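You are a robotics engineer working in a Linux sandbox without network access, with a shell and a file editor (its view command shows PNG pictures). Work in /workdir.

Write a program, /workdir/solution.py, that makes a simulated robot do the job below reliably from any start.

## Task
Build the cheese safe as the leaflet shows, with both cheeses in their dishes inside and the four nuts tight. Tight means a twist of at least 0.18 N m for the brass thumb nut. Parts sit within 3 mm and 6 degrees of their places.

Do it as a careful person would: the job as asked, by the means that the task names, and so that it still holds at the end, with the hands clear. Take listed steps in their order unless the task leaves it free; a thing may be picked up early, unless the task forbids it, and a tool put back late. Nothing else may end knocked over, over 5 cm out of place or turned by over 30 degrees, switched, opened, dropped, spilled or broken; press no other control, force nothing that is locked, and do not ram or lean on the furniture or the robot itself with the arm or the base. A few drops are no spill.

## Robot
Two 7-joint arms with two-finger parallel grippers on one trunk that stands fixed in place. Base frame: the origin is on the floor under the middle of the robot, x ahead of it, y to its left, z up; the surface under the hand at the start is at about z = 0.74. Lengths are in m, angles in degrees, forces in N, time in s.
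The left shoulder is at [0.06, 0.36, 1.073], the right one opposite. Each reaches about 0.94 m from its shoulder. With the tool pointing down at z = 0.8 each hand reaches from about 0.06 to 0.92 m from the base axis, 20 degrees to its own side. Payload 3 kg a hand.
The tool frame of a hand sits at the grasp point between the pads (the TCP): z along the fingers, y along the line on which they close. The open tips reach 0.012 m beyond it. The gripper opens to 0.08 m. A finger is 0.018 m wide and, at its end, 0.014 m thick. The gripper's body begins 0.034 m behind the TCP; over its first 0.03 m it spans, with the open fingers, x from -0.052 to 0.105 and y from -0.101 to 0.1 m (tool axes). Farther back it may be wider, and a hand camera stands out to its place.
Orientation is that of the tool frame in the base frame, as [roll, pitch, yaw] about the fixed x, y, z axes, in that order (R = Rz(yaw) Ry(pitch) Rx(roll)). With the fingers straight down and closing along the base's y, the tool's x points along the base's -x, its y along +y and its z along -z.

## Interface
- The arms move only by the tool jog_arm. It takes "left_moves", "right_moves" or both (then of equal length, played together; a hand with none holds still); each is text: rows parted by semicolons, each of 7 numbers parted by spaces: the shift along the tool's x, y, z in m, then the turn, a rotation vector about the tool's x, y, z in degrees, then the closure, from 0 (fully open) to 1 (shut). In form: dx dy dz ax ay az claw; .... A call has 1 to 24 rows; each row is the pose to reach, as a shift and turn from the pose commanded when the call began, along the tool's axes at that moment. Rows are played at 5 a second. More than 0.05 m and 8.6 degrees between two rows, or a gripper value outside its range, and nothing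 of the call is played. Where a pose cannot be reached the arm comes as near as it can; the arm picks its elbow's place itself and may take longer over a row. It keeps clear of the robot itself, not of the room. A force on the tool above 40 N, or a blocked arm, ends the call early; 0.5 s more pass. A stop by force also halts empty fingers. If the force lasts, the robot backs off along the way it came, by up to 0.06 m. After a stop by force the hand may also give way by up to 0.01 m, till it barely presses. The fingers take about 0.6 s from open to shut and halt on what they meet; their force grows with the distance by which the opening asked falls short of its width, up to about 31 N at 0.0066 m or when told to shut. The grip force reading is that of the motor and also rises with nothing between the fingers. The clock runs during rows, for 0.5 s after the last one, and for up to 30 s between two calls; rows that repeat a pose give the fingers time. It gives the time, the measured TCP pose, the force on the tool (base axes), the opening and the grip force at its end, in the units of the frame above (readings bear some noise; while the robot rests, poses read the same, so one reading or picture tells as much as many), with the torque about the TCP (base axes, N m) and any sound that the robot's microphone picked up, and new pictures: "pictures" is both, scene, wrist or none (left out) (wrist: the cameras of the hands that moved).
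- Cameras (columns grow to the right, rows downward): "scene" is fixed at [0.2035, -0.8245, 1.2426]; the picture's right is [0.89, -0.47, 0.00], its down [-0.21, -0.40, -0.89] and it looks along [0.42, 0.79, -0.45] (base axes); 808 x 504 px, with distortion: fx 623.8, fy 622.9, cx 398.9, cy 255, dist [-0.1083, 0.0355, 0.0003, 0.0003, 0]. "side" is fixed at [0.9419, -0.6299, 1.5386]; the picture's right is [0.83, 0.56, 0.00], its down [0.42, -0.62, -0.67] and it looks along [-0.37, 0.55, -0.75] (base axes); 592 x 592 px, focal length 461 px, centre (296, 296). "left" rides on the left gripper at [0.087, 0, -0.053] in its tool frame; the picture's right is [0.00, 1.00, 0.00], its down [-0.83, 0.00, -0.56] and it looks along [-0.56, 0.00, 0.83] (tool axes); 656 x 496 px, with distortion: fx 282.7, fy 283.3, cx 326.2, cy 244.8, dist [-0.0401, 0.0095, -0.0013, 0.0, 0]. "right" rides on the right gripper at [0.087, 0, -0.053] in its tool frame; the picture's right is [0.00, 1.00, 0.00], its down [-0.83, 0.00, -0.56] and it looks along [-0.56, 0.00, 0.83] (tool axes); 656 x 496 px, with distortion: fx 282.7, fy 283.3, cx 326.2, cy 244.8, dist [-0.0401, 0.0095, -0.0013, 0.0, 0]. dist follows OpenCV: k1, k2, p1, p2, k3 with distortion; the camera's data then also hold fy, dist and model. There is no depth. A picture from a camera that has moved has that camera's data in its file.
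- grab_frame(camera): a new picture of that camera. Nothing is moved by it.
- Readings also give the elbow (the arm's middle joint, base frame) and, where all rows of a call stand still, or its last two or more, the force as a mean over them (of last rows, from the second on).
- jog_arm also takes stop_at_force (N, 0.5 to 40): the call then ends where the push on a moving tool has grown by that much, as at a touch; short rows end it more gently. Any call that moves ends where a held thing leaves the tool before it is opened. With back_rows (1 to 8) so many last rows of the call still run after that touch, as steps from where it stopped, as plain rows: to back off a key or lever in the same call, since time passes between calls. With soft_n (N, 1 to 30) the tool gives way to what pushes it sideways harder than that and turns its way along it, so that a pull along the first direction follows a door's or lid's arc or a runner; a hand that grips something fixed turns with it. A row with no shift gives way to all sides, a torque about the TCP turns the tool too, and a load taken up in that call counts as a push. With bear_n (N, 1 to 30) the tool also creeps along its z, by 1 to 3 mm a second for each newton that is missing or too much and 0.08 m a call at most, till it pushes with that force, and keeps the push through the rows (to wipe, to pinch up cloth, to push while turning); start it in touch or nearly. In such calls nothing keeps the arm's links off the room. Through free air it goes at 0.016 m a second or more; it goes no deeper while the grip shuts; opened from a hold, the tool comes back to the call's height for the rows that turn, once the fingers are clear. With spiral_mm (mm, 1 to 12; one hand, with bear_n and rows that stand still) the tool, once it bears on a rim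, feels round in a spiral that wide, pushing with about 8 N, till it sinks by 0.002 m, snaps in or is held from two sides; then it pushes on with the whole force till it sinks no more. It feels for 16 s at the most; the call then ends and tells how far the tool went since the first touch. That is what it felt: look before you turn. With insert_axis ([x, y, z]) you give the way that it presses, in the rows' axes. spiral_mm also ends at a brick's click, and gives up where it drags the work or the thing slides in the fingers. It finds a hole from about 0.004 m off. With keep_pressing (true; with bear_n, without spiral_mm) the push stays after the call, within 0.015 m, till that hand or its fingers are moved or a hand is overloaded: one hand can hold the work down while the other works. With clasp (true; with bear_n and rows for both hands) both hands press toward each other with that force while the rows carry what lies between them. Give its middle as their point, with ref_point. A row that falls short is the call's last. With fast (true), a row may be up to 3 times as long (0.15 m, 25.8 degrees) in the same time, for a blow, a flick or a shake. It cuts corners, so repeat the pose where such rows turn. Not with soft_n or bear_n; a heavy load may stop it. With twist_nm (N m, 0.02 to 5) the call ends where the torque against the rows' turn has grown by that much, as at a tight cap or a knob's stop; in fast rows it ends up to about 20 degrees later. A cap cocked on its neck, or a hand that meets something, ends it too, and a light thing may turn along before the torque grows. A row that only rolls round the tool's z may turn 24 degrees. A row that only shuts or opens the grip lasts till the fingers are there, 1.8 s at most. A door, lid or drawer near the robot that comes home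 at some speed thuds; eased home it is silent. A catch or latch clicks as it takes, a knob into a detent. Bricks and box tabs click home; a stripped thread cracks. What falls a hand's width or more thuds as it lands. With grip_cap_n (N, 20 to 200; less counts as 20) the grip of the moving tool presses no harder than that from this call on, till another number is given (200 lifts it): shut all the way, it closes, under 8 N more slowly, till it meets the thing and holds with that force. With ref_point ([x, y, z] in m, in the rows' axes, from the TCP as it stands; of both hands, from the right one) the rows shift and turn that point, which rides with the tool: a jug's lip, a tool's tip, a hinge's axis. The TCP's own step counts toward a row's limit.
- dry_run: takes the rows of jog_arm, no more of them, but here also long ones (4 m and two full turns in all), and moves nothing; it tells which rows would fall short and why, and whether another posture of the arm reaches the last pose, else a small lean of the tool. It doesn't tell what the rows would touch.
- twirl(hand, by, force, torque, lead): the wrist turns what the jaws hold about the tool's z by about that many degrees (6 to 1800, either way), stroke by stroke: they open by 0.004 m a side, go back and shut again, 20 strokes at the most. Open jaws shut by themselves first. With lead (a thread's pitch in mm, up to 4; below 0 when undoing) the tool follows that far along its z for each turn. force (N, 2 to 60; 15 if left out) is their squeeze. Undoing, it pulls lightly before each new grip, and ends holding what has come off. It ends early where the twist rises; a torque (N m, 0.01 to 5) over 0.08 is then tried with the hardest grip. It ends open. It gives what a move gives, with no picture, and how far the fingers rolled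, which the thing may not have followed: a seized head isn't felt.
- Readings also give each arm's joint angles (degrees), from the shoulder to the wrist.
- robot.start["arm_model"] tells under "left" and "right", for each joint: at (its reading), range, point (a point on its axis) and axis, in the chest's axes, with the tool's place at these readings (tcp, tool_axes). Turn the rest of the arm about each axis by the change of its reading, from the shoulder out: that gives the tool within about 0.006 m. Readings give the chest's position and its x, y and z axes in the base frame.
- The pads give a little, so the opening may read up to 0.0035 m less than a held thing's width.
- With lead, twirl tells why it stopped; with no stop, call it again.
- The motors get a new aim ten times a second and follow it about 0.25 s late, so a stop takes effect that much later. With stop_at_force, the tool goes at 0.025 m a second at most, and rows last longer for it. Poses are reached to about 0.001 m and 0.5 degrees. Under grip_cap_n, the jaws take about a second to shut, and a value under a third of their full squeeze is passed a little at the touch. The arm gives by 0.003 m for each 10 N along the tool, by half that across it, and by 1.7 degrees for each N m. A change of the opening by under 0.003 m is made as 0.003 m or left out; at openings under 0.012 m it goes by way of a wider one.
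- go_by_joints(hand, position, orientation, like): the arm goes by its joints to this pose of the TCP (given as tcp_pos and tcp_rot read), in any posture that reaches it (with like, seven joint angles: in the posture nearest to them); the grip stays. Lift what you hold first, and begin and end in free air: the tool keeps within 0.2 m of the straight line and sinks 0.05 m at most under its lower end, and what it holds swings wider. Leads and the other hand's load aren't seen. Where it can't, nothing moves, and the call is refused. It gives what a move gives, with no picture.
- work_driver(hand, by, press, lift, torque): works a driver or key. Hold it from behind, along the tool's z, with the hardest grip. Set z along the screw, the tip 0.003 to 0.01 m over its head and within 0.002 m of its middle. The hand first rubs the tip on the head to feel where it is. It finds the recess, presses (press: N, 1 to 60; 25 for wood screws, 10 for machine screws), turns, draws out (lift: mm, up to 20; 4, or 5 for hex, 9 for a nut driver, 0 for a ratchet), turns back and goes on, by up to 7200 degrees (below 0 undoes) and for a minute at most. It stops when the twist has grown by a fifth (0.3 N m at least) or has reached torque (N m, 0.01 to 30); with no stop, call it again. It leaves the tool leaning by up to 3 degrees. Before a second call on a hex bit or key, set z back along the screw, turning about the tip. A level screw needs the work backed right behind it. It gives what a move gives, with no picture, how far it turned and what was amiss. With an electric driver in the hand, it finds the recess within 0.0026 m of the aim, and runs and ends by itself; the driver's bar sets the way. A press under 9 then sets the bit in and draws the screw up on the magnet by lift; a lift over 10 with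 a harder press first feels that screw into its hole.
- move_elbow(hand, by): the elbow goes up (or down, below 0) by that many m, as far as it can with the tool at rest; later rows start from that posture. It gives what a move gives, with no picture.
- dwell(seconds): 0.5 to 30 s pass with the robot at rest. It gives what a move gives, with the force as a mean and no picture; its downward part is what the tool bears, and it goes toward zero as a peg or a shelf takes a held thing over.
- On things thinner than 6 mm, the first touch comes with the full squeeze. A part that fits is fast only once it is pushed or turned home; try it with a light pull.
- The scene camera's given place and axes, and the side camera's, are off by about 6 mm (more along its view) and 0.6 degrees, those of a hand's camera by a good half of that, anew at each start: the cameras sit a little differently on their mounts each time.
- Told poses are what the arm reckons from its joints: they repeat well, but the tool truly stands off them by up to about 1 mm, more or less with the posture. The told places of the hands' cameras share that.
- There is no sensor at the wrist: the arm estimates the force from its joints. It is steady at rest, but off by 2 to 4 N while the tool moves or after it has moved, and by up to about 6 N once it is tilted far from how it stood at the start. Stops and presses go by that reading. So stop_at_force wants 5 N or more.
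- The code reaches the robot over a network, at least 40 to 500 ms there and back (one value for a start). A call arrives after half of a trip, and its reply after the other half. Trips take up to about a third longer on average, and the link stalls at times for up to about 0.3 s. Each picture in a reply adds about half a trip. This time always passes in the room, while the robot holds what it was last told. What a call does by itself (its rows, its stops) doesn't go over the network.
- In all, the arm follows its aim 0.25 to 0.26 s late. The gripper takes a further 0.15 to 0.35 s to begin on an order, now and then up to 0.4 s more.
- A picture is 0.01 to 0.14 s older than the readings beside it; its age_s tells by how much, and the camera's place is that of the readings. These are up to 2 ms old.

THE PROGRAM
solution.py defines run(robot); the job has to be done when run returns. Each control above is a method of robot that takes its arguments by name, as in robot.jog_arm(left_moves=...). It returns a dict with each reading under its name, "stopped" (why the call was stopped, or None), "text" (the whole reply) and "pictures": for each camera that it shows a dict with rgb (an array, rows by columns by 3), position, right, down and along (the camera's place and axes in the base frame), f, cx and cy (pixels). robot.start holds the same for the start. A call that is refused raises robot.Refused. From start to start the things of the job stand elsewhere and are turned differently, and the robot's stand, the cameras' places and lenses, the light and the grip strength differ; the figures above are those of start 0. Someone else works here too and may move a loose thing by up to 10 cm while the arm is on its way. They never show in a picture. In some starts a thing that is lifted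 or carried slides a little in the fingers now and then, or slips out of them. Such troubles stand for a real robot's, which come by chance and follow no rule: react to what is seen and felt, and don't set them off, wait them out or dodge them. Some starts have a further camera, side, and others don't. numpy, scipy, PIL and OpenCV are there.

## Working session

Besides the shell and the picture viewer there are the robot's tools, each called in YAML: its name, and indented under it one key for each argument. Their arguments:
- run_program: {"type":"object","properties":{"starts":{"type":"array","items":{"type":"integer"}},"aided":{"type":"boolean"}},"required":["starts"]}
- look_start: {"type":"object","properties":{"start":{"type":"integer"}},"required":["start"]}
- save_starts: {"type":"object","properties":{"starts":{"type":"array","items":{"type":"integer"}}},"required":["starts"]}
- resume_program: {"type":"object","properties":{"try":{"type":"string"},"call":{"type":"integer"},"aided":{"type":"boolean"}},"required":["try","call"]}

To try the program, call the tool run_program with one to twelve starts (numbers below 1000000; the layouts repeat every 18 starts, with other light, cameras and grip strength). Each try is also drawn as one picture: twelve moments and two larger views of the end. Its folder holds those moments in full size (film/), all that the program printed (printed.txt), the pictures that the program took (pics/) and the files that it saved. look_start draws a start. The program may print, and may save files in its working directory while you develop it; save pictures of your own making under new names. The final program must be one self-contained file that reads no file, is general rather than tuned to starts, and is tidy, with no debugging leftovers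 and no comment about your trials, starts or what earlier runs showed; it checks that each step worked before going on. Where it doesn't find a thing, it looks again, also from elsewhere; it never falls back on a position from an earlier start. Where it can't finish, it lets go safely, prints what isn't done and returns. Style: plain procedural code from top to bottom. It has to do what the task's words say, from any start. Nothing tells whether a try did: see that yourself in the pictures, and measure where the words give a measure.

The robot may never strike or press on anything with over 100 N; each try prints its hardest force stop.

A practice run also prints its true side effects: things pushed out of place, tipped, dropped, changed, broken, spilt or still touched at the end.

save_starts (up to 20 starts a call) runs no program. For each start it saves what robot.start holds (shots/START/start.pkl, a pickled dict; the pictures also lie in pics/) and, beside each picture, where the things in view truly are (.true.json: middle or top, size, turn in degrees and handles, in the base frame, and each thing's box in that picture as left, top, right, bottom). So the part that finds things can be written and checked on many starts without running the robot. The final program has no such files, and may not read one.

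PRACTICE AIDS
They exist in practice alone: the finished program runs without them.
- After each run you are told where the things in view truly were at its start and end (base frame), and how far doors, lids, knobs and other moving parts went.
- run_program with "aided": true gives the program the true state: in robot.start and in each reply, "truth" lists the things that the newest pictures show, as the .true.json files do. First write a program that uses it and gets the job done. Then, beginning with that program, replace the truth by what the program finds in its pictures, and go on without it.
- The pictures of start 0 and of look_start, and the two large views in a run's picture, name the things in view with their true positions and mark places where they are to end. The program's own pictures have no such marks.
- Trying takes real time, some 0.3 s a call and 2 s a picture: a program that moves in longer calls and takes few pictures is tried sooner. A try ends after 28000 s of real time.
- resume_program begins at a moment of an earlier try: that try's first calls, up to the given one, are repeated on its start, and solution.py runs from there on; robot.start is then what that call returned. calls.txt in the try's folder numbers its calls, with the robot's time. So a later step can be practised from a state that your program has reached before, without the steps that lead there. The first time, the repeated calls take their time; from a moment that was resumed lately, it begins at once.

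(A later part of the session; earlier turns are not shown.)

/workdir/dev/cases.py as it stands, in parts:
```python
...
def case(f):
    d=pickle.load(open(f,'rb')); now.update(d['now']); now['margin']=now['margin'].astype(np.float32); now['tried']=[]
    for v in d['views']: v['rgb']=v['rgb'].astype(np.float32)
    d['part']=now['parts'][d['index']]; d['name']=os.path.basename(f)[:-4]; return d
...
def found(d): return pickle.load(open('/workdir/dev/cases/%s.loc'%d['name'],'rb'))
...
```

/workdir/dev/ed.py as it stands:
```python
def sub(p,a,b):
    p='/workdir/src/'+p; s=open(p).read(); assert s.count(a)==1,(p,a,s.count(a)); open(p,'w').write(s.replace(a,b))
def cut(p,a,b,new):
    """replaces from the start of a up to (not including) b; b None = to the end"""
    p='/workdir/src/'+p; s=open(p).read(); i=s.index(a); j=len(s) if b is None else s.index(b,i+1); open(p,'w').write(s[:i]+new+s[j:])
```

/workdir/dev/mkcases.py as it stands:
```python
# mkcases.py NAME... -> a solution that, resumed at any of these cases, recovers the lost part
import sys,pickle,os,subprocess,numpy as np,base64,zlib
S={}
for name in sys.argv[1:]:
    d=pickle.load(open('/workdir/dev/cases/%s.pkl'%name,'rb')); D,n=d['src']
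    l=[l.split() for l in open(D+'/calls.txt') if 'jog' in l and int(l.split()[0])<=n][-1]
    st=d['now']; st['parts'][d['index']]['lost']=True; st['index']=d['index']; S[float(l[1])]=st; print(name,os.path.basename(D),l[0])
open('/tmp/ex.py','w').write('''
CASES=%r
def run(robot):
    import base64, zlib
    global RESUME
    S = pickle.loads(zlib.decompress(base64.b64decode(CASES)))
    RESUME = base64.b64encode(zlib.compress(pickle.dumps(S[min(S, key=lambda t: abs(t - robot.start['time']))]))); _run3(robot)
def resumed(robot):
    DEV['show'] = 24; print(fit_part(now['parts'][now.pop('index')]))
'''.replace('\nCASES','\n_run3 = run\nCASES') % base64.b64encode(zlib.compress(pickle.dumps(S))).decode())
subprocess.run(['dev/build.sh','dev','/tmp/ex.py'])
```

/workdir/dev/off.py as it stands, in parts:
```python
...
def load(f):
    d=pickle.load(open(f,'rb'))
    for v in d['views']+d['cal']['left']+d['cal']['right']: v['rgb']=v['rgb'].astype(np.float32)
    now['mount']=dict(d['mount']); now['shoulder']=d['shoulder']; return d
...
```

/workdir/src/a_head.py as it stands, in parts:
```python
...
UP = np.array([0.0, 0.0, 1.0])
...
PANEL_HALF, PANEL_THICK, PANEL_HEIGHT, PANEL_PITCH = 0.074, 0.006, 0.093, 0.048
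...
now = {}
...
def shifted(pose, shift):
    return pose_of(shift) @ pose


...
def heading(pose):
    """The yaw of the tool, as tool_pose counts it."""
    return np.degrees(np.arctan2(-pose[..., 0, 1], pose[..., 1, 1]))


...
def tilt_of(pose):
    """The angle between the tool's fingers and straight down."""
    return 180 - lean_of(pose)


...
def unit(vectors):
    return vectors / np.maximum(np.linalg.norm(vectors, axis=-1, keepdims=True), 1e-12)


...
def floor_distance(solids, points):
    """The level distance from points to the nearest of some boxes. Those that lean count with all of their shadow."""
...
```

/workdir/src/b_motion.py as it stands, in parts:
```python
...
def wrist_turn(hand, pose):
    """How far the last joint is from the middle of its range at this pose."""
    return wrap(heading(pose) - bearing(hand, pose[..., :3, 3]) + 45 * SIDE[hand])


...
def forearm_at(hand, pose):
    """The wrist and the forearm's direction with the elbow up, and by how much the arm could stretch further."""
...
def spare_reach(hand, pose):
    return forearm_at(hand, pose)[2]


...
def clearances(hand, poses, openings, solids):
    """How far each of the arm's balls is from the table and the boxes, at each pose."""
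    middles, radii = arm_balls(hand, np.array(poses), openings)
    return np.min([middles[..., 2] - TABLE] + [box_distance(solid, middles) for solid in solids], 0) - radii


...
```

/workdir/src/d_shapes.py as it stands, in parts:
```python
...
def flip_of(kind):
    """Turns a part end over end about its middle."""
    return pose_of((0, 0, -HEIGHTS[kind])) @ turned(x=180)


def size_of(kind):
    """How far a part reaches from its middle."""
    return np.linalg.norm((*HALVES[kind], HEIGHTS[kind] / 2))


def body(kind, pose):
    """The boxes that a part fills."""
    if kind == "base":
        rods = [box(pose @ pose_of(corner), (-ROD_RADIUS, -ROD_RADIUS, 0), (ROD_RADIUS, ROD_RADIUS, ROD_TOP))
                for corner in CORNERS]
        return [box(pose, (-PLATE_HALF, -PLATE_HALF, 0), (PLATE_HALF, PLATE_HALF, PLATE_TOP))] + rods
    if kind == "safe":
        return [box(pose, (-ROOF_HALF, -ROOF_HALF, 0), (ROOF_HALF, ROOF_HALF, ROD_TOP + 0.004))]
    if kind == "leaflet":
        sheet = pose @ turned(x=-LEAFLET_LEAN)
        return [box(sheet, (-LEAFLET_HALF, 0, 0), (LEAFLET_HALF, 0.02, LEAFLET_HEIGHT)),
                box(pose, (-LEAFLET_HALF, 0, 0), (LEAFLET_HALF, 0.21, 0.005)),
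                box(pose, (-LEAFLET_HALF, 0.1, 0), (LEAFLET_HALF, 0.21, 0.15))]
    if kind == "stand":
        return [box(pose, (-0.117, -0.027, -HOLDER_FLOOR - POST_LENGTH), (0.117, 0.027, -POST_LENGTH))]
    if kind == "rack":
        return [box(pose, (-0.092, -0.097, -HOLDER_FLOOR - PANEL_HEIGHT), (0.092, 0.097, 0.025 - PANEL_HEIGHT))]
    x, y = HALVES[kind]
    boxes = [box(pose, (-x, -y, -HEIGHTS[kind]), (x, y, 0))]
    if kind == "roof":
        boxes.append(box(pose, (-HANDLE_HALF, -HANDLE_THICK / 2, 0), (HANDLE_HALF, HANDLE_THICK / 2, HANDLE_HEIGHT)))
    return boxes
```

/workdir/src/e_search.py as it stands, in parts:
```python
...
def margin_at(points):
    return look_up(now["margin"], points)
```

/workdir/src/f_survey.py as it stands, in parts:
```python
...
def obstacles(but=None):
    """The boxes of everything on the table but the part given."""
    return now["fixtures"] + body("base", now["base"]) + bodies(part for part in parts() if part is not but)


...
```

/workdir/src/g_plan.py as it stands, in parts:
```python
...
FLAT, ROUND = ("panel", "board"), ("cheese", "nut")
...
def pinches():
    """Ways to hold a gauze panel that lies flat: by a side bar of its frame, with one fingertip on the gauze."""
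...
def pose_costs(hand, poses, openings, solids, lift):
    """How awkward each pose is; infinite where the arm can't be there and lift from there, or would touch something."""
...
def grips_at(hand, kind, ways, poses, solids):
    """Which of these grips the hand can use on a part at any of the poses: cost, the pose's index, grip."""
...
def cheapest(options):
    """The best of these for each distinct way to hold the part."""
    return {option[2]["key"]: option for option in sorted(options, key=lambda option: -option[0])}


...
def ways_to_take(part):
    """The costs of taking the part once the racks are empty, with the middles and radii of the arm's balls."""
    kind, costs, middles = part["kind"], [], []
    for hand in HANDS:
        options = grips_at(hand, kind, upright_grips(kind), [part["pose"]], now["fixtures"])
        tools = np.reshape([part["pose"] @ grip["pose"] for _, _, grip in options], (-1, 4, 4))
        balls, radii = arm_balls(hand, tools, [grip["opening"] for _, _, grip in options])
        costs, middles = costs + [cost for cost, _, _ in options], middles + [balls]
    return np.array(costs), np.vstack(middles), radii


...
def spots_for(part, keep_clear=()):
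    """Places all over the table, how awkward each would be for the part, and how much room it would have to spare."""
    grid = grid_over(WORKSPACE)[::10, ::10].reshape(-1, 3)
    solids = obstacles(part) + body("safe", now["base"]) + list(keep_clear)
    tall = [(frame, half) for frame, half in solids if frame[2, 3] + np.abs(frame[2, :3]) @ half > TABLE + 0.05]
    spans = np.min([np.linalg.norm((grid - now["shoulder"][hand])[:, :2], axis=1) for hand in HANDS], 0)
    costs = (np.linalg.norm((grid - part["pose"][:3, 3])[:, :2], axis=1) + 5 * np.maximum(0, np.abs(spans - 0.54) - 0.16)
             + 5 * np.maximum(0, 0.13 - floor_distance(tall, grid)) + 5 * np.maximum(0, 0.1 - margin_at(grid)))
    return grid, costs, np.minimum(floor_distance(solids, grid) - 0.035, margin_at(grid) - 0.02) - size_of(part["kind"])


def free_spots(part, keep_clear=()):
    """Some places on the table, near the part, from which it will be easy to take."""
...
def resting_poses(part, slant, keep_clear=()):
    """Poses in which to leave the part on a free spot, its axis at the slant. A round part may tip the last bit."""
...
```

```bash
cd /workdir; cat > dev/z7.py <<'E'
exec(open('/workdir/dev/cases.py').read())
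d=case('dev/cases/panel_405_268.pkl'); p=d['part']; q=found(d); p['pose']=q; S=obstacles(p); print(now['ends'], [np.round(s[:2],2) for s in free_spots(p)])
for P in (q,q@flip_of('panel')):
    for g in pinches():
        T=P@g['pose']
        if tilt_of(T)<62 and g['yaw'] in(0,180) and abs(g['tilt'])<70:
            c=clearances('left',[T],g['opening'],S)[0]; _,fa,sp=forearm_at('left',T)
            print(g['key'],g['yaw'],'tilt %.0f head %.0f'%(tilt_of(T),heading(T)),'clear %.0f@%d'%(c.min()*1e3,c.argmin()),'spare %.0f'%(spare_reach('left',shifted(T,.11*UP))*1e3),'turn %.0f'%wrist_turn('left',T),'bend %.2f'%(np.cross(fa,T[:3,2])@unit(np.cross(UP,fa))),pose_costs('left',T,g['opening'],S,.11))
    print([(o[2]['key'],round(o[0])) for o in cheapest(grips_at('left','panel',pinches(),resting_poses(p,0),S)).values()])
E
python3 dev/z7.py
```

```text
{'left': np.float64(0.6520000000000012), 'right': np.float64(0.742)} [array([0.32, 0.05]), array([ 0.34, -0.01]), array([ 0.74, -0.39]), array([ 0.68, -0.39]), array([ 0.6 , -0.37])]
('bar', 1, -45) 0 tilt 48 head -177 clear 1@0 spare -109 turn -137 bend 0.87 [inf]
('bar', 1, -60) 0 tilt 33 head -177 clear 1@0 spare -53 turn -137 bend 0.96 [inf]
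('bar', -1, -45) 0 tilt 48 head -177 clear -41@29 spare -114 turn -127 bend 0.87 [inf]
('bar', -1, -60) 0 tilt 33 head -177 clear -7@25 spare -60 turn -127 bend 0.96 [inf]
('bar', 1, 45) 180 tilt 48 head 3 clear -41@29 spare -114 turn 53 bend 0.87 [inf]
('bar', 1, 60) 180 tilt 33 head 3 clear 0@3 spare -60 turn 53 bend 0.96 [inf]
('bar', -1, 45) 180 tilt 48 head 3 clear 1@3 spare -109 turn 43 bend 0.87 [inf]
('bar', -1, 60) 180 tilt 33 head 3 clear 1@3 spare -53 turn 43 bend 0.96 [inf]
[(('bar', -1, -60), 9), (('bar', -1, 45), 9), (('bar', -1, -45), 8), (('bar', 1, 45), 8), (('bar', 1, -60), 9), (('bar', 1, -45), 8)]
('bar', 1, 45) 0 tilt 42 head -177 clear -9@24 spare 92 turn -137 bend 0.05 [inf]
('bar', 1, 60) 0 tilt 27 head -177 clear -3@24 spare 190 turn -137 bend 0.38 [inf]
('bar', -1, 45) 0 tilt 42 head -177 clear -10@24 spare 92 turn -126 bend 0.07 [inf]
('bar', -1, 60) 0 tilt 27 head -177 clear -3@24 spare 176 turn -126 bend 0.21 [inf]
('bar', 1, -45) 180 tilt 42 head 3 clear -23@25 spare 92 turn 54 bend 0.07 [inf]
('bar', 1, -60) 180 tilt 27 head 3 clear -13@25 spare 176 turn 54 bend 0.21 [inf]
('bar', -1, -45) 180 tilt 42 head 3 clear -23@25 spare 92 turn 43 bend 0.05 [inf]
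('bar', -1, -60) 180 tilt 27 head 3 clear -12@25 spare 190 turn 43 bend 0.38 [inf]
[(('bar', -1, -60), 9), (('bar', -1, 45), 9), (('bar', -1, -45), 8), (('bar', 1, 45), 8), (('bar', 1, -60), 9), (('bar', 1, -45), 8)]
```

```bash
cd /workdir; python3 - <<'E'
exec(open('dev/ed.py').read())
sub('d_shapes.py','0.025 - PANEL_HEIGHT','0.018 - PANEL_HEIGHT')
sub('g_plan.py','''    return grid, costs, np.minimum(floor_distance(solids, grid) - 0.035, margin_at(grid) - 0.02) - size_of(part["kind"])''','''    room = np.minimum(floor_distance(solids, grid) - 0.035 * (part["kind"] not in FLAT), margin_at(grid) - 0.02)
    return grid, costs, room - size_of(part["kind"])''')
import glob,pickle,numpy as np
for f in glob.glob('dev/cases/*.pkl'):
    d=pickle.load(open(f,'rb'))
    for i,(fr,h) in enumerate(d['now']['fixtures']):
        if abs(h[0]-0.092)<1e-6 and h[2]>0.018: fr=fr.copy(); fr[2,3]-=0.0035; d['now']['fixtures'][i]=(fr,h-(0,0,0.0035))
    pickle.dump(d,open(f,'wb'))
E
python3 dev/plans.py panel_405 panel_400 panel_213; python3 dev/mkcases.py panel_400_277 panel_405_268 post_403_107 nut_203_043 post_115_133
```

```text
panel_213_183 lean 104 ease l ('bar', -1, -60) (46>60) ->0 z93 /18 0s
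panel_400_277 lean 91 ease r ('bar', 1, 45) (47>45) ->0 z93 /18 0s
panel_405_268 lean 93 drag left tilt 0 off 0 by [-18. 157.] then NONE 1s
panel_405_287 lean 84 ease l ('bar', -1, -60) (24>60) ->0 z93 /17 0s
2124 solution.py
panel_400_277 027_start400 277
panel_405_268 027_start405 268
post_403_107 027_start403 107
nut_203_043 021_start203 42
post_115_133 021_start115 132
```

resume_program:
  try: "027_start400"
  call: 277
  aided: true

```text
start 400: the program ran to its end; ended at 741 s after 52 calls; force stops 0; side effects: none; picture: runs/030_start400/film.png
truly, at the start (base frame, m): cheese safe base middle [0.743, 0.067, 0.813], turned -4.0 degrees; corner post middle [0.537, 0.359, 0.802], turned -76.0 degrees; corner post middle [0.551, 0.303, 0.802], turned -76.0 degrees; corner post middle [0.565, 0.246, 0.802], turned 14.0 degrees; corner post middle [0.579, 0.19, 0.802], turned 104.0 degrees; gauze panel middle [0.686, 0.313, 0.798], turned -92.0 degrees; gauze panel middle [0.734, 0.311, 0.798], turned -92.0 degrees; gauze panel middle [0.782, 0.31, 0.798], turned -92.0 degrees; back board middle [0.83, 0.308, 0.798], turned -92.0 degrees; small cured cheese middle [0.624, -0.17, 0.759], turned -178.0 degrees; small cured cheese middle [0.524, -0.373, 0.759], turned 129.0 degrees; cheese safe roof middle [0.894, -0.409, 0.758], turned 91.0 degrees; brass thumb nut middle [0.466, -0.103, 0.748], turned -179.0 degrees; brass thumb nut middle [0.706, -0.158, 0.748], turned 22.0 degrees; brass thumb nut middle [0.816, -0.222, 0.748], turned 15.0 degrees; brass thumb nut middle [0.581, 0.039, 0.748], turned -139.0 degrees
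truly, at the end (base frame, m): cheese safe base middle [0.625, -0.011, 0.813], turned -3.0 degrees; corner post middle [0.702, -0.098, 0.812], turned 87.0 degrees; corner post middle [0.548, 0.076, 0.812], turned -93.0 degrees; corner post middle [0.538, -0.088, 0.812], turned -3.0 degrees; corner post middle [0.711, 0.067, 0.812], turned 177.0 degrees; gauze panel middle [0.688, 0.314, 0.798], turned -92.0 degrees; gauze panel middle [0.706, -0.015, 0.814], turned -93.0 degrees; gauze panel middle [0.542, -0.006, 0.814], turned -93.0 degrees; back board middle [0.63, 0.071, 0.814], turned -3.0 degrees; small cured cheese middle [0.658, -0.013, 0.783], turned 179.0 degrees; small cured cheese middle [0.593, -0.009, 0.783], turned 80.0 degrees; cheese safe roof middle [0.894, -0.409, 0.758], turned 91.0 degrees; brass thumb nut middle [0.399, -0.09, 0.748], turned 105.0 degrees; brass thumb nut middle [0.7, -0.31, 0.748], turned -53.0 degrees; brass thumb nut middle [0.816, -0.222, 0.748], turned 15.0 degrees; brass thumb nut middle [0.4, 0.11, 0.748], turned -52.0 degrees
True
[277] find_again panel [ 627.3  -22.9 1003.2]
[291]   -> True [ 641.3 -178.4  757.4] lean 91 [([0.641, -0.179, 0.758], 89)]
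[291] ease panel lean 91 -> 0 cost 17.7
END t=740 calls 329 views 11 cpu 20
```

resume_program:
  try: "027_start403"
  call: 107
  aided: true

```text
start 403: the program ran to its end; ended at 461 s after 56 calls; force stops 10, the hardest at 56 N; side effects: none; picture: runs/031_start403/film.png
truly, at the start (base frame, m): cheese safe base middle [0.564, 0.104, 0.813], turned 172.0 degrees; corner post middle [0.432, 0.473, 0.802], turned -75.0 degrees; corner post middle [0.446, 0.417, 0.802], turned -75.0 degrees; corner post middle [0.461, 0.361, 0.802], turned 15.0 degrees; corner post middle [0.476, 0.305, 0.802], turned 105.0 degrees; gauze panel middle [0.597, 0.356, 0.798], turned -88.0 degrees; gauze panel middle [0.645, 0.357, 0.798], turned -88.0 degrees; gauze panel middle [0.693, 0.359, 0.798], turned -88.0 degrees; back board middle [0.741, 0.361, 0.798], turned -88.0 degrees; small cured cheese middle [0.624, -0.383, 0.759], turned -29.0 degrees; small cured cheese middle [0.37, -0.183, 0.759], turned -86.0 degrees; cheese safe roof middle [0.67, -0.197, 0.758], turned -81.0 degrees; brass thumb nut middle [0.451, -0.365, 0.748], turned -176.0 degrees; brass thumb nut middle [0.407, -0.264, 0.748], turned -87.0 degrees; brass thumb nut middle [0.475, -0.072, 0.748], turned 129.0 degrees; brass thumb nut middle [0.864, 0.29, 0.748], turned -99.0 degrees
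truly, at the end (base frame, m): cheese safe base middle [0.506, 0.104, 0.813], turned 172.0 degrees; corner post middle [0.432, 0.473, 0.802], turned -75.0 degrees; corner post middle [0.447, 0.417, 0.802], turned -75.0 degrees; corner post middle [0.462, 0.361, 0.802], turned 15.0 degrees; corner post middle [0.36, -0.111, 0.752], turned -166.0 degrees; gauze panel middle [0.597, 0.356, 0.798], turned -88.0 degrees; gauze panel middle [0.645, 0.357, 0.798], turned -88.0 degrees; gauze panel middle [0.693, 0.359, 0.798], turned -88.0 degrees; back board middle [0.741, 0.361, 0.798], turned -88.0 degrees; small cured cheese middle [0.538, 0.1, 0.783], turned -7.0 degrees; small cured cheese middle [0.473, 0.108, 0.783], turned -1.0 degrees; cheese safe roof middle [0.67, -0.197, 0.758], turned -81.0 degrees; brass thumb nut middle [0.451, -0.365, 0.748], turned -176.0 degrees; brass thumb nut middle [0.407, -0.264, 0.748], turned -87.0 degrees; brass thumb nut middle [0.475, -0.072, 0.748], turned 129.0 degrees; brass thumb nut middle [0.864, 0.29, 0.748], turned -99.0 degrees
False
[107] find_again post [ 507.4  125.5 1011.3]
[114]   -> True [541.1 158.4 778.3] lean 86 [([0.541, 0.158, 0.779], 86)]
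[114] ease post lean 86 None
[114] drag post ('left', 'tilt 0', array([-21.1,  91.6]))
[121] find_again post [564.8 271.4 782. ]
[128]   -> True [526.7 244.3 751. ] lean 90 [([0.527, 0.244, 0.752], 90)]
[128] ease post lean 90 -> 90 cost 8.6
[144] find_again post [348.2 -62.5 751.3]
[151]   -> True [ 360.  -110.8  750.3] lean 90 [([0.36, -0.111, 0.752], 90)]
[151] ease post lean 90 -> 0 cost 9.7
[154] jog_arm STOPPED stopped in row 20 (right hand): the force on the tool passed its limit at 40 N (the readings are from after the stop); the commanded pose is now the
[154] ease post lean 90 -> 0 cost 9.7
[155] jog_arm STOPPED stopped in row 12 (right hand): the force on the tool passed its limit at 40 N (the readings are from after the stop); the commanded pose is now the
[155] ease post lean 90 -> 0 cost 12.7
[156] jog_arm STOPPED stopped in row 12 (right hand): the force on the tool passed its limit at 40 N (the readings are from after the stop); the commanded pose is now the
[156] ease post lean 90 -> 0 cost 16.7
[157] jog_arm STOPPED stopped in row 12 (right hand): the force on the tool passed its limit at 40 N (the readings are from after the stop); the commanded pose is now the
[157] ease post lean 90 -> 0 cost 20.7
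[158] jog_arm STOPPED stopped in row 12 (right hand): the force on the tool passed its limit at 56 N (the readings are from after the stop); the commanded pose is now the
[158] ease post lean 90 -> 0 cost 24.7
[159] jog_arm STOPPED stopped in row 12 (right hand): the force on the tool passed its limit at 44 N (the readings are from after the stop); the commanded pose is now the
[159] ease post lean 90 -> 0 cost 28.7
[160] jog_arm STOPPED stopped in row 12 (right hand): the force on the tool passed its limit at 40 N (the readings are from after the stop); the commanded pose is now the
[160] ease post lean 90 -> 0 cost 32.7
END t=460 calls 163 views 11 cpu 34
```

resume_program:
  try: "021_start203"
  call: 42
  aided: true

```text
start 203: the program ran to its end; ended at 267 s after 61 calls; force stops 0; side effects: none; picture: runs/032_start203/film.png
truly, at the start (base frame, m): cheese safe base middle [0.693, 0.042, 0.813], turned -13.0 degrees; corner post middle [0.411, 0.375, 0.802], turned -87.0 degrees; corner post middle [0.413, 0.317, 0.802], turned -87.0 degrees; corner post middle [0.416, 0.259, 0.802], turned 3.0 degrees; corner post middle [0.419, 0.201, 0.802], turned 93.0 degrees; gauze panel middle [0.651, 0.31, 0.798], turned -101.0 degrees; gauze panel middle [0.698, 0.3, 0.798], turned -101.0 degrees; gauze panel middle [0.745, 0.291, 0.798], turned -101.0 degrees; back board middle [0.793, 0.281, 0.798], turned -101.0 degrees; small cured cheese middle [0.397, -0.084, 0.759], turned -46.0 degrees; small cured cheese middle [0.61, -0.171, 0.759], turned 95.0 degrees; cheese safe roof middle [0.719, -0.374, 0.758], turned 145.0 degrees; brass thumb nut middle [0.522, -0.1, 0.748], turned 34.0 degrees; brass thumb nut middle [0.341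, -0.369, 0.748], turned -80.0 degrees; brass thumb nut middle [0.731, -0.113, 0.748], turned -61.0 degrees; brass thumb nut middle [0.53, 0.186, 0.748], turned -129.0 degrees
truly, at the end (base frame, m): cheese safe base middle [0.693, 0.042, 0.813], turned -13.0 degrees; corner post middle [0.411, 0.375, 0.802], turned -87.0 degrees; corner post middle [0.413, 0.317, 0.802], turned -87.0 degrees; corner post middle [0.416, 0.259, 0.802], turned 3.0 degrees; corner post middle [0.419, 0.201, 0.802], turned 93.0 degrees; gauze panel middle [0.651, 0.31, 0.798], turned -101.0 degrees; gauze panel middle [0.698, 0.3, 0.798], turned -101.0 degrees; gauze panel middle [0.745, 0.291, 0.798], turned -101.0 degrees; back board middle [0.793, 0.281, 0.798], turned -101.0 degrees; small cured cheese middle [0.397, -0.084, 0.759], turned -46.0 degrees; small cured cheese middle [0.61, -0.171, 0.759], turned 95.0 degrees; cheese safe roof middle [0.719, -0.374, 0.758], turned 145.0 degrees; brass thumb nut middle [0.522, -0.1, 0.748], turned 34.0 degrees; brass thumb nut middle [0.341, -0.369, 0.748], turned -80.0 degrees; brass thumb nut middle [0.731, -0.113, 0.748], turned -61.0 degrees; brass thumb nut middle [0.594, -0.019, 0.886], turned 90.0 degrees
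True
[43] find_again nut [ 683.9   26.7 1002.3]
[59]   -> True [515.2  42.9 748.2] lean 179 [([0.515, 0.043, 0.748], 180)]
[59] ease nut lean 179 -> 108 cost 9.1
[77] find_again nut [320.6  57.3 752.4]
[86]   -> True [316.8  27.3 747.7] lean 1 [([0.317, 0.027, 0.748], 0)]
END t=266 calls 104 views 14 cpu 19
```

```bash
cd /workdir; ls; wc -l src/*.py; ls runs | tail -20; cat dev/build.sh
```

```text
__pycache__
dev
pics
runs
shots
solution.py
src
src_bak1
src_bak2
src_bak3
start0
  175 src/a_head.py
  195 src/b_motion.py
  227 src/c_vision.py
  133 src/d_shapes.py
  213 src/e_search.py
  126 src/f_survey.py
  286 src/g_plan.py
  416 src/h_handle.py
  190 src/i_lost.py
   37 src/z_run.py
 1998 total
022_start303
022_start304
023_start120
023_start122
023_start301
023_start303
024_start214
025_start214
026_start214
027_start400
027_start401
027_start402
027_start403
027_start404
027_start405
028_start405
029_start405
030_start400
031_start403
032_start203
#!/bin/bash
# build.sh            -> clean solution.py
# build.sh dev [checkpoint.pkl] [extra.py] -> with dev tail
cd /workdir; cat src/*.py > solution.py
if [ "$1" = dev ]; then cat dev/tail.py >> solution.py; shift
 for a in "$@"; do case $a in
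  *.pkl) python3 -c "import sys,base64,zlib;print('RESUME=%r'%base64.b64encode(zlib.compress(open('$a','rb').read())).decode())" >> solution.py;;
  *.py) cat $a >> solution.py;; esac; done
fi
python3 -m py_compile solution.py && wc -l solution.py
```

```bash
cd /workdir; cat src/a_head.py src/b_motion.py
```

```text
"""Builds the cheese safe: cheeses, corner posts, back board, gauze panels, roof and thumb nuts."""
import functools
import itertools

import cv2
import numpy as np
from scipy import ndimage
from scipy.spatial.transform import Rotation

HANDS = ("left", "right")
SIDE = {"left": 1, "right": -1}
OTHER = {"left": "right", "right": "left"}
UP = np.array([0.0, 0.0, 1.0])

# Sizes of the kit (m). Heights of the safe count from the table.
TABLE, NEAREST_END = 0.74, 0.47
PLATE_HALF, PLATE_EDGE, PLATE_TOP, SILL_TOP = 0.1, 0.0203, 0.022, 0.028
DISH_RADIUS, DISH_FLOOR, DISH_RIM = 0.033, 0.024, 0.03
ROD_OFFSET, ROD_RADIUS, ROD_TOP = 0.082, 0.003, 0.147
CORNERS = ROD_OFFSET * np.array([(1, 1, 0), (-1, 1, 0), (-1, -1, 0), (1, -1, 0)])
POST_HALF, POST_LENGTH, POST_PITCH = 0.012, 0.1, 0.058
PANEL_HALF, PANEL_THICK, PANEL_HEIGHT, PANEL_PITCH = 0.074, 0.006, 0.093, 0.048
FRAME_BAR, GAUZE_HALF = 0.014, 0.001
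HOLDER_FLOOR = 0.012
ROOF_HALF, ROOF_THICK, ROOF_HOLE, ROOF_TOP = 0.103, 0.01, 0.0043, 0.132
HANDLE_HALF, HANDLE_THICK, HANDLE_HEIGHT = 0.035, 0.016, 0.026
CHEESE_RADIUS, CHEESE_HEIGHT = 0.0272, 0.038
CHEESE_PROFILE = np.array([(0, 0), (0.0238, -0.0002), (0.0271, -0.005), (0.0271, -0.0338), (0.0246, -0.0378), (0, -0.038)])
LEAFLET_HALF, LEAFLET_HEIGHT, LEAFLET_LEAN = 0.21, 0.3, 30
NUT_RADIUS, NUT_COLLAR, NUT_HOLE, NUT_HEIGHT, NUT_KNURL = 0.0132, 0.008, 0.0033, 0.016, 0.011
NUT_THREAD, NUT_PITCH = 0.007, 0.001

# The arm.
UPPER_ARM, FOREARM, FOREARM_SKEW, WRIST_OFFSET, WRIST_TO_TCP = 0.3266, 0.3928, 0.2116, 0.088, 0.207
OPEN, FINGER_TIP, FINGER_HALF = 0.08, 0.012, 0.009
TRAVEL_HEIGHT = TABLE + 0.28

# How the colour changes from outside an outline to inside it (red, green, blue).
GREEN = (-0.7, 0.7, 0.0)
NOT_GREEN = (0.7, -0.7, 0.0)
WHITE = (0.0, 0.0, 1.0)
GREY = (-0.7, 0.0, 0.7)
LIGHT = (0.58, 0.58, 0.58)
DARK = (-0.58, -0.58, -0.58)
ANY = (0.0, 0.0, 0.0)
# Pictures are balanced so that the table top has this colour.
WOOD = np.array([1.0, 0.74, 0.46])

# What the program knows: the robot, its last reply, the hands' state and the things found.
now = {}


# ---------------------------------------------------------------- poses (4 x 4 matrices) and boxes

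def pose_of(position, yaw=0.0):
    pose = np.eye(4)
    pose[:3, :3] = Rotation.from_euler("z", yaw, degrees=True).as_matrix()
    pose[:3, 3] = position
    return pose


def nudge(step):
    """The pose made of a shift (m) and a rotation vector (radians)."""
    pose = np.eye(4)
    pose[:3, :3] = Rotation.from_rotvec(step[3:]).as_matrix()
    pose[:3, 3] = step[:3]
    return pose


def turned(x=0.0, y=0.0, z=0.0):
    """The pose made of a rotation vector in degrees."""
    return nudge(np.radians([0, 0, 0, x, y, z]))


def inverse(pose):
    return np.linalg.inv(pose)


def apply(pose, points):
    return np.asarray(points, float) @ pose[:3, :3].T + pose[:3, 3]


def apply_each(poses, points):
    return points @ poses[:, :3, :3].transpose(0, 2, 1) + poses[:, None, :3, 3]


def shifted(pose, shift):
    return pose_of(shift) @ pose


def yaw_of(pose):
    return np.degrees(np.arctan2(pose[1, 0], pose[0, 0]))


def heading(pose):
    """The yaw of the tool, as tool_pose counts it."""
    return np.degrees(np.arctan2(-pose[..., 0, 1], pose[..., 1, 1]))


def lean_of(pose):
    """The angle between the pose's z and straight up."""
    return np.degrees(np.arccos(np.clip(pose[..., 2, 2], -1, 1)))


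def tilt_of(pose):
    """The angle between the tool's fingers and straight down."""
    return 180 - lean_of(pose)


def distance(a, b):
    return np.linalg.norm(a[:3, 3] - b[:3, 3])


def gap(a, b):
    """The level distance between two poses."""
    return np.linalg.norm(a[:2, 3] - b[:2, 3])


def wrap(angle, period=360.0):
    return (angle + period / 2) % period - period / 2


def unit(vectors):
    return vectors / np.maximum(np.linalg.norm(vectors, axis=-1, keepdims=True), 1e-12)


def dot(a, b):
    return (a * b).sum(-1, keepdims=True)


def tool_pose(position, yaw, tilt=0.0, lean=0.0):
    """Fingers down. At yaw 0 the camera is on the robot's side and a tilt points the fingers ahead."""
    turn = Rotation.from_euler("ZYX", [yaw, -tilt, lean], degrees=True).as_matrix()
    pose = pose_of(position)
    pose[:3, :3] = turn @ np.diag([-1.0, 1.0, -1.0])
    return pose


def box(pose, low, high):
    low, high = np.array(low, float), np.array(high, float)
    return pose @ pose_of((low + high) / 2), (high - low) / 2


def box_distance(solid, points):
    outside = np.abs(apply(inverse(solid[0]), points)) - solid[1]
    return np.linalg.norm(np.maximum(outside, 0), axis=-1) + np.minimum(outside.max(axis=-1), 0)


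def floor_distance(solids, points):
    """The level distance from points to the nearest of some boxes. Those that lean count with all of their shadow."""
    least = np.full(points.shape[:-1], 9.0)
    for frame, half in solids:
        level = pose_of(frame[:3, 3], yaw_of(frame)) if abs(frame[2, 0]) < 0.7 else pose_of(frame[:3, 3], heading(frame))
        least = np.minimum(least, box_distance((level, np.abs(level[:3, :3].T @ frame[:3, :3]) @ half + UP), points))
    return least


def first_hit(eye, points, solids, margin):
    """At what share of the way to each point a ray from the eye meets one of the boxes, these grown by the margin."""
    nearest = np.full(points.shape[:-1], 9.0)
    for frame, half in solids:
        back = inverse(frame)
        start = apply(back, eye)
        rays = apply(back, points) - start
        rays[np.abs(rays) < 1e-9] = 1e-9
        first, second = (-half - margin - start) / rays, (half + margin - start) / rays
        enter, leave = np.minimum(first, second).max(axis=-1), np.maximum(first, second).min(axis=-1)
        nearest = np.where((enter < leave) & (leave > 0), np.minimum(nearest, enter), nearest)
    return nearest


def hidden(eye, points, solids, margin):
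    return first_hit(eye, points, solids, margin) < 1


# ---------------------------------------------------------------- moving the arms

def tool(hand):
    pose = pose_of(now["reply"][hand + "_tcp_pos"])
    pose[:3, :3] = Rotation.from_euler("xyz", now["reply"][hand + "_tcp_rot"], degrees=True).as_matrix()
    return pose


def width(hand):
    return now["reply"][hand + "_gripper_width"]


def force(hand):
    return np.array(now["reply"][hand + "_ft_force"])


def nearest_hand(pose):
    return min(HANDS, key=lambda hand: gap(tool(hand), pose))


def bearing(hand, position):
    """The direction in which a point lies from the shoulder."""
    way = position - now["shoulder"][hand]
    return np.degrees(np.arctan2(way[..., 1], way[..., 0]))


def wrist_turn(hand, pose):
    """How far the last joint is from the middle of its range at this pose."""
    return wrap(heading(pose) - bearing(hand, pose[..., :3, 3]) + 45 * SIDE[hand])


def line_to(hand, start, goal, stride, turn):
    """Poses along a straight line. The wrist turns the way that its range allows."""
    swing = (wrist_turn(hand, goal) - wrist_turn(hand, start)
             + wrap(bearing(hand, goal[:3, 3]) - bearing(hand, start[:3, 3])))
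    rest = Rotation.from_matrix(start[:3, :3].T @ turned(z=-swing)[:3, :3] @ goal[:3, :3]).as_rotvec()
    shift = goal[:3, 3] - start[:3, 3]
    count = int(np.ceil(max(np.linalg.norm(shift) / stride, np.hypot(swing, np.degrees(np.linalg.norm(rest))) / turn,
                            1e-6)))
    poses = []
    for share in np.arange(1, count + 1) / count:
        pose = pose_of(start[:3, 3] + share * shift, share * swing)
        pose[:3, :3] = pose[:3, :3] @ start[:3, :3] @ Rotation.from_rotvec(share * rest).as_matrix()
        poses.append(pose)
    return poses


def rows_text(hand, start, poses):
    rows = []
    for pose in poses:
        step = inverse(start) @ pose
        turn = Rotation.from_matrix(step[:3, :3]).as_rotvec(degrees=True)
        rows.append(" ".join("%.5f" % value for value in (*step[:3, 3], *turn, 1 - now["opening"][hand] / OPEN)))
    return ";".join(rows)


def play(paths, **options):
    """Plays a list of poses for each hand given. Returns False if the robot stopped early or fell short."""
    count = max(len(path) for path in paths.values())
    paths = {hand: path + path[-1:] * (count - len(path)) for hand, path in paths.items()}
    starts = {hand: tool(hand) for hand in paths}
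    for first in range(0, count, 20):
        rows = {hand + "_moves": rows_text(hand, starts[hand], path[first:first + 20]) for hand, path in paths.items()}
        now["reply"] = now["robot"].jog_arm(**rows, **options)
        starts = {hand: path[min(first + 20, count) - 1] for hand, path in paths.items()}
        if now["reply"]["stopped"] or any(distance(tool(hand), pose) > 0.015 for hand, pose in starts.items()):
            return False
    return True


def move(hand, *goals, stride=0.045, settle=0, **options):
    """Goes through the goals in straight lines."""
    path = [tool(hand)]
    for goal in goals:
        path += line_to(hand, path[-1], goal, stride, 8.0)
    return play({hand: path[1:] + path[-1:] * settle}, **options)


def move_both(goals, settle=0):
    paths = {hand: line_to(hand, tool(hand), goal, 0.045, 8.0) for hand, goal in goals.items()}
    return play({hand: path + path[-1:] * settle for hand, path in paths.items()})


def set_fingers(hand, opening, **options):
    now["opening"][hand] = opening
    return play({hand: [tool(hand)] * 3}, **options)


def raised(pose, height):
    return shifted(pose, (0, 0, max(0.0, height - pose[2, 3])))


def off_the_walls(pose):
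    """The pose, drawn in from the table's ends, where a wall may stand."""
    y = pose[1, 3]
    return shifted(pose, (0, np.clip(y, 0.15 - now["ends"]["right"], now["ends"]["left"] - 0.15) - y, 0))


def rest_pose(hand):
    return off_the_walls(tool_pose((0.42, 0.44 * SIDE[hand], TABLE + 0.37), 0))


def forearm_at(hand, pose):
    """The wrist and the forearm's direction with the elbow up, and by how much the arm could stretch further."""
    shoulder, axis = now["shoulder"][hand], pose[..., :3, 2]
    flange = pose[..., :3, 3] - WRIST_TO_TCP * axis
    forearm = flange - shoulder
    for _ in range(2):
        wrist = flange - WRIST_OFFSET * unit(forearm - dot(forearm, axis) * axis)
        span = np.linalg.norm(wrist - shoulder, axis=-1, keepdims=True)
        along = (wrist - shoulder) / span
        bend = FOREARM_SKEW + np.arccos(np.minimum(1, (span ** 2 + FOREARM ** 2 - UPPER_ARM ** 2) / (2 * span * FOREARM)))
        forearm = np.cos(bend) * along - np.sin(bend) * unit(UP - along[..., 2:] * along)
    return wrist, forearm, UPPER_ARM + FOREARM - span[..., 0]


def spare_reach(hand, pose):
    return forearm_at(hand, pose)[2]


def within_reach(hand, pose, spare=0.01):
    """The pose, drawn toward the shoulder if need be."""
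    for _ in range(4):
        lack = max(0.0, spare - spare_reach(hand, pose))
        pose = shifted(pose, lack * unit((now["shoulder"][hand] - pose[:3, 3]) * (1, 1, 0)))
    return pose


def hand_balls(opening):
    """Fingers, hand and camera as balls in the tool's frame, the six of the fingers first: x, y, z and radius."""
    balls = [(0, sign * (opening / 2 + out), z, radius) for sign in (1, -1)
             for out, z, radius in ((0.007, 0.002, 0.009), (0.011, -0.012, 0.011), (0.015, -0.026, 0.013))]
    balls += [(0, y, z, 0.024) for y in np.linspace(-0.08, 0.08, 9) for z in (-0.058, -0.09)]
    balls += [(-0.034, 0, -0.056, 0.022), (0.091, 0, -0.067, 0.024), (0.055, 0, -0.09, 0.02), (0, 0, -0.135, 0.05),
              (0, 0, -0.185, 0.07), (0, 0, -0.24, 0.065)]
    return np.array(balls)


def arm_balls(hand, poses, openings):
    """The middles of the balls of hand, wrist and forearm at each pose, and their radii."""
    shut = hand_balls(0.0)
    balls = shut + np.reshape(openings, (-1, 1, 1)) * (hand_balls(1.0) - shut)
    wrist, forearm, _ = forearm_at(hand, poses)
    axes = np.stack([forearm, unit(np.cross(forearm, poses[:, :3, 2]))], 1)
    arm = np.array([(0, 0, 0.06), (0, 0.078, 0.064), (-0.075, 0.08, 0.05), (-0.14, 0.06, 0.055), (-0.21, 0.02, 0.065),
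                    (-0.29, 0, 0.065)])
    middles = np.hstack([apply_each(poses, balls[..., :3]), wrist[:, None] + arm[:, :2] @ axes])
    return middles, np.r_[shut[:, 3], arm[:, 2]]


def clearances(hand, poses, openings, solids):
    """How far each of the arm's balls is from the table and the boxes, at each pose."""
    middles, radii = arm_balls(hand, np.array(poses), openings)
    return np.min([middles[..., 2] - TABLE] + [box_distance(solid, middles) for solid in solids], 0) - radii


def straighten(hand):
    """Brings an elbow that has wandered aside back up, with the hand high over the table."""
    if abs(now["reply"][hand + "_joint angles"][2]) < 40:
        return
    move(hand, within_reach(hand, raised(tool(hand), TRAVEL_HEIGHT + 0.05)))
    position, side = tool(hand)[:3, 3], SIDE[hand]
    posture = [-side * bearing(hand, position), 0, 0, 120, 0, 55, side * wrist_turn(hand, tool(hand)) - 45]
    try:
        now["reply"] = now["robot"].go_by_joints(hand=hand, position=position.tolist(), like=np.array(posture).tolist(),
                                                 orientation=now["reply"][hand + "_tcp_rot"])
    except now["robot"].Refused:
        now["reply"] = now["robot"].move_elbow(hand=hand, by=0.2)


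def go_over(hand, goal, load=None):
    """Goes to the goal over everything on the table. The load is points, in the tool's frame, of what it carries."""
    if load is None:
        straighten(hand)
    for height in TRAVEL_HEIGHT + 0.03 * np.arange(5):
        ends = [within_reach(hand, raised(pose, height)) for pose in (tool(hand), goal)]
        path = line_to(hand, *ends, 0.03, 8.0)
        carried = apply_each(np.array(path), np.zeros((1, 3)) if load is None else load)
        if (clearances(hand, path, OPEN, now["fixtures"]).min() > 0.02
                and all(box_distance(solid, carried).min() > 0.03 for solid in now["fixtures"])):
            break
    return move(hand, *ends, goal, settle=1)


def rest(hand):
    if gap(tool(hand), rest_pose(hand)) > 0.02:
        go_over(hand, rest_pose(hand))


def travel(hand, goal, load=None):
    """Sends the other arm to its resting place, then goes to the goal."""
    rest(OTHER[hand])
    return go_over(hand, goal, load)
```

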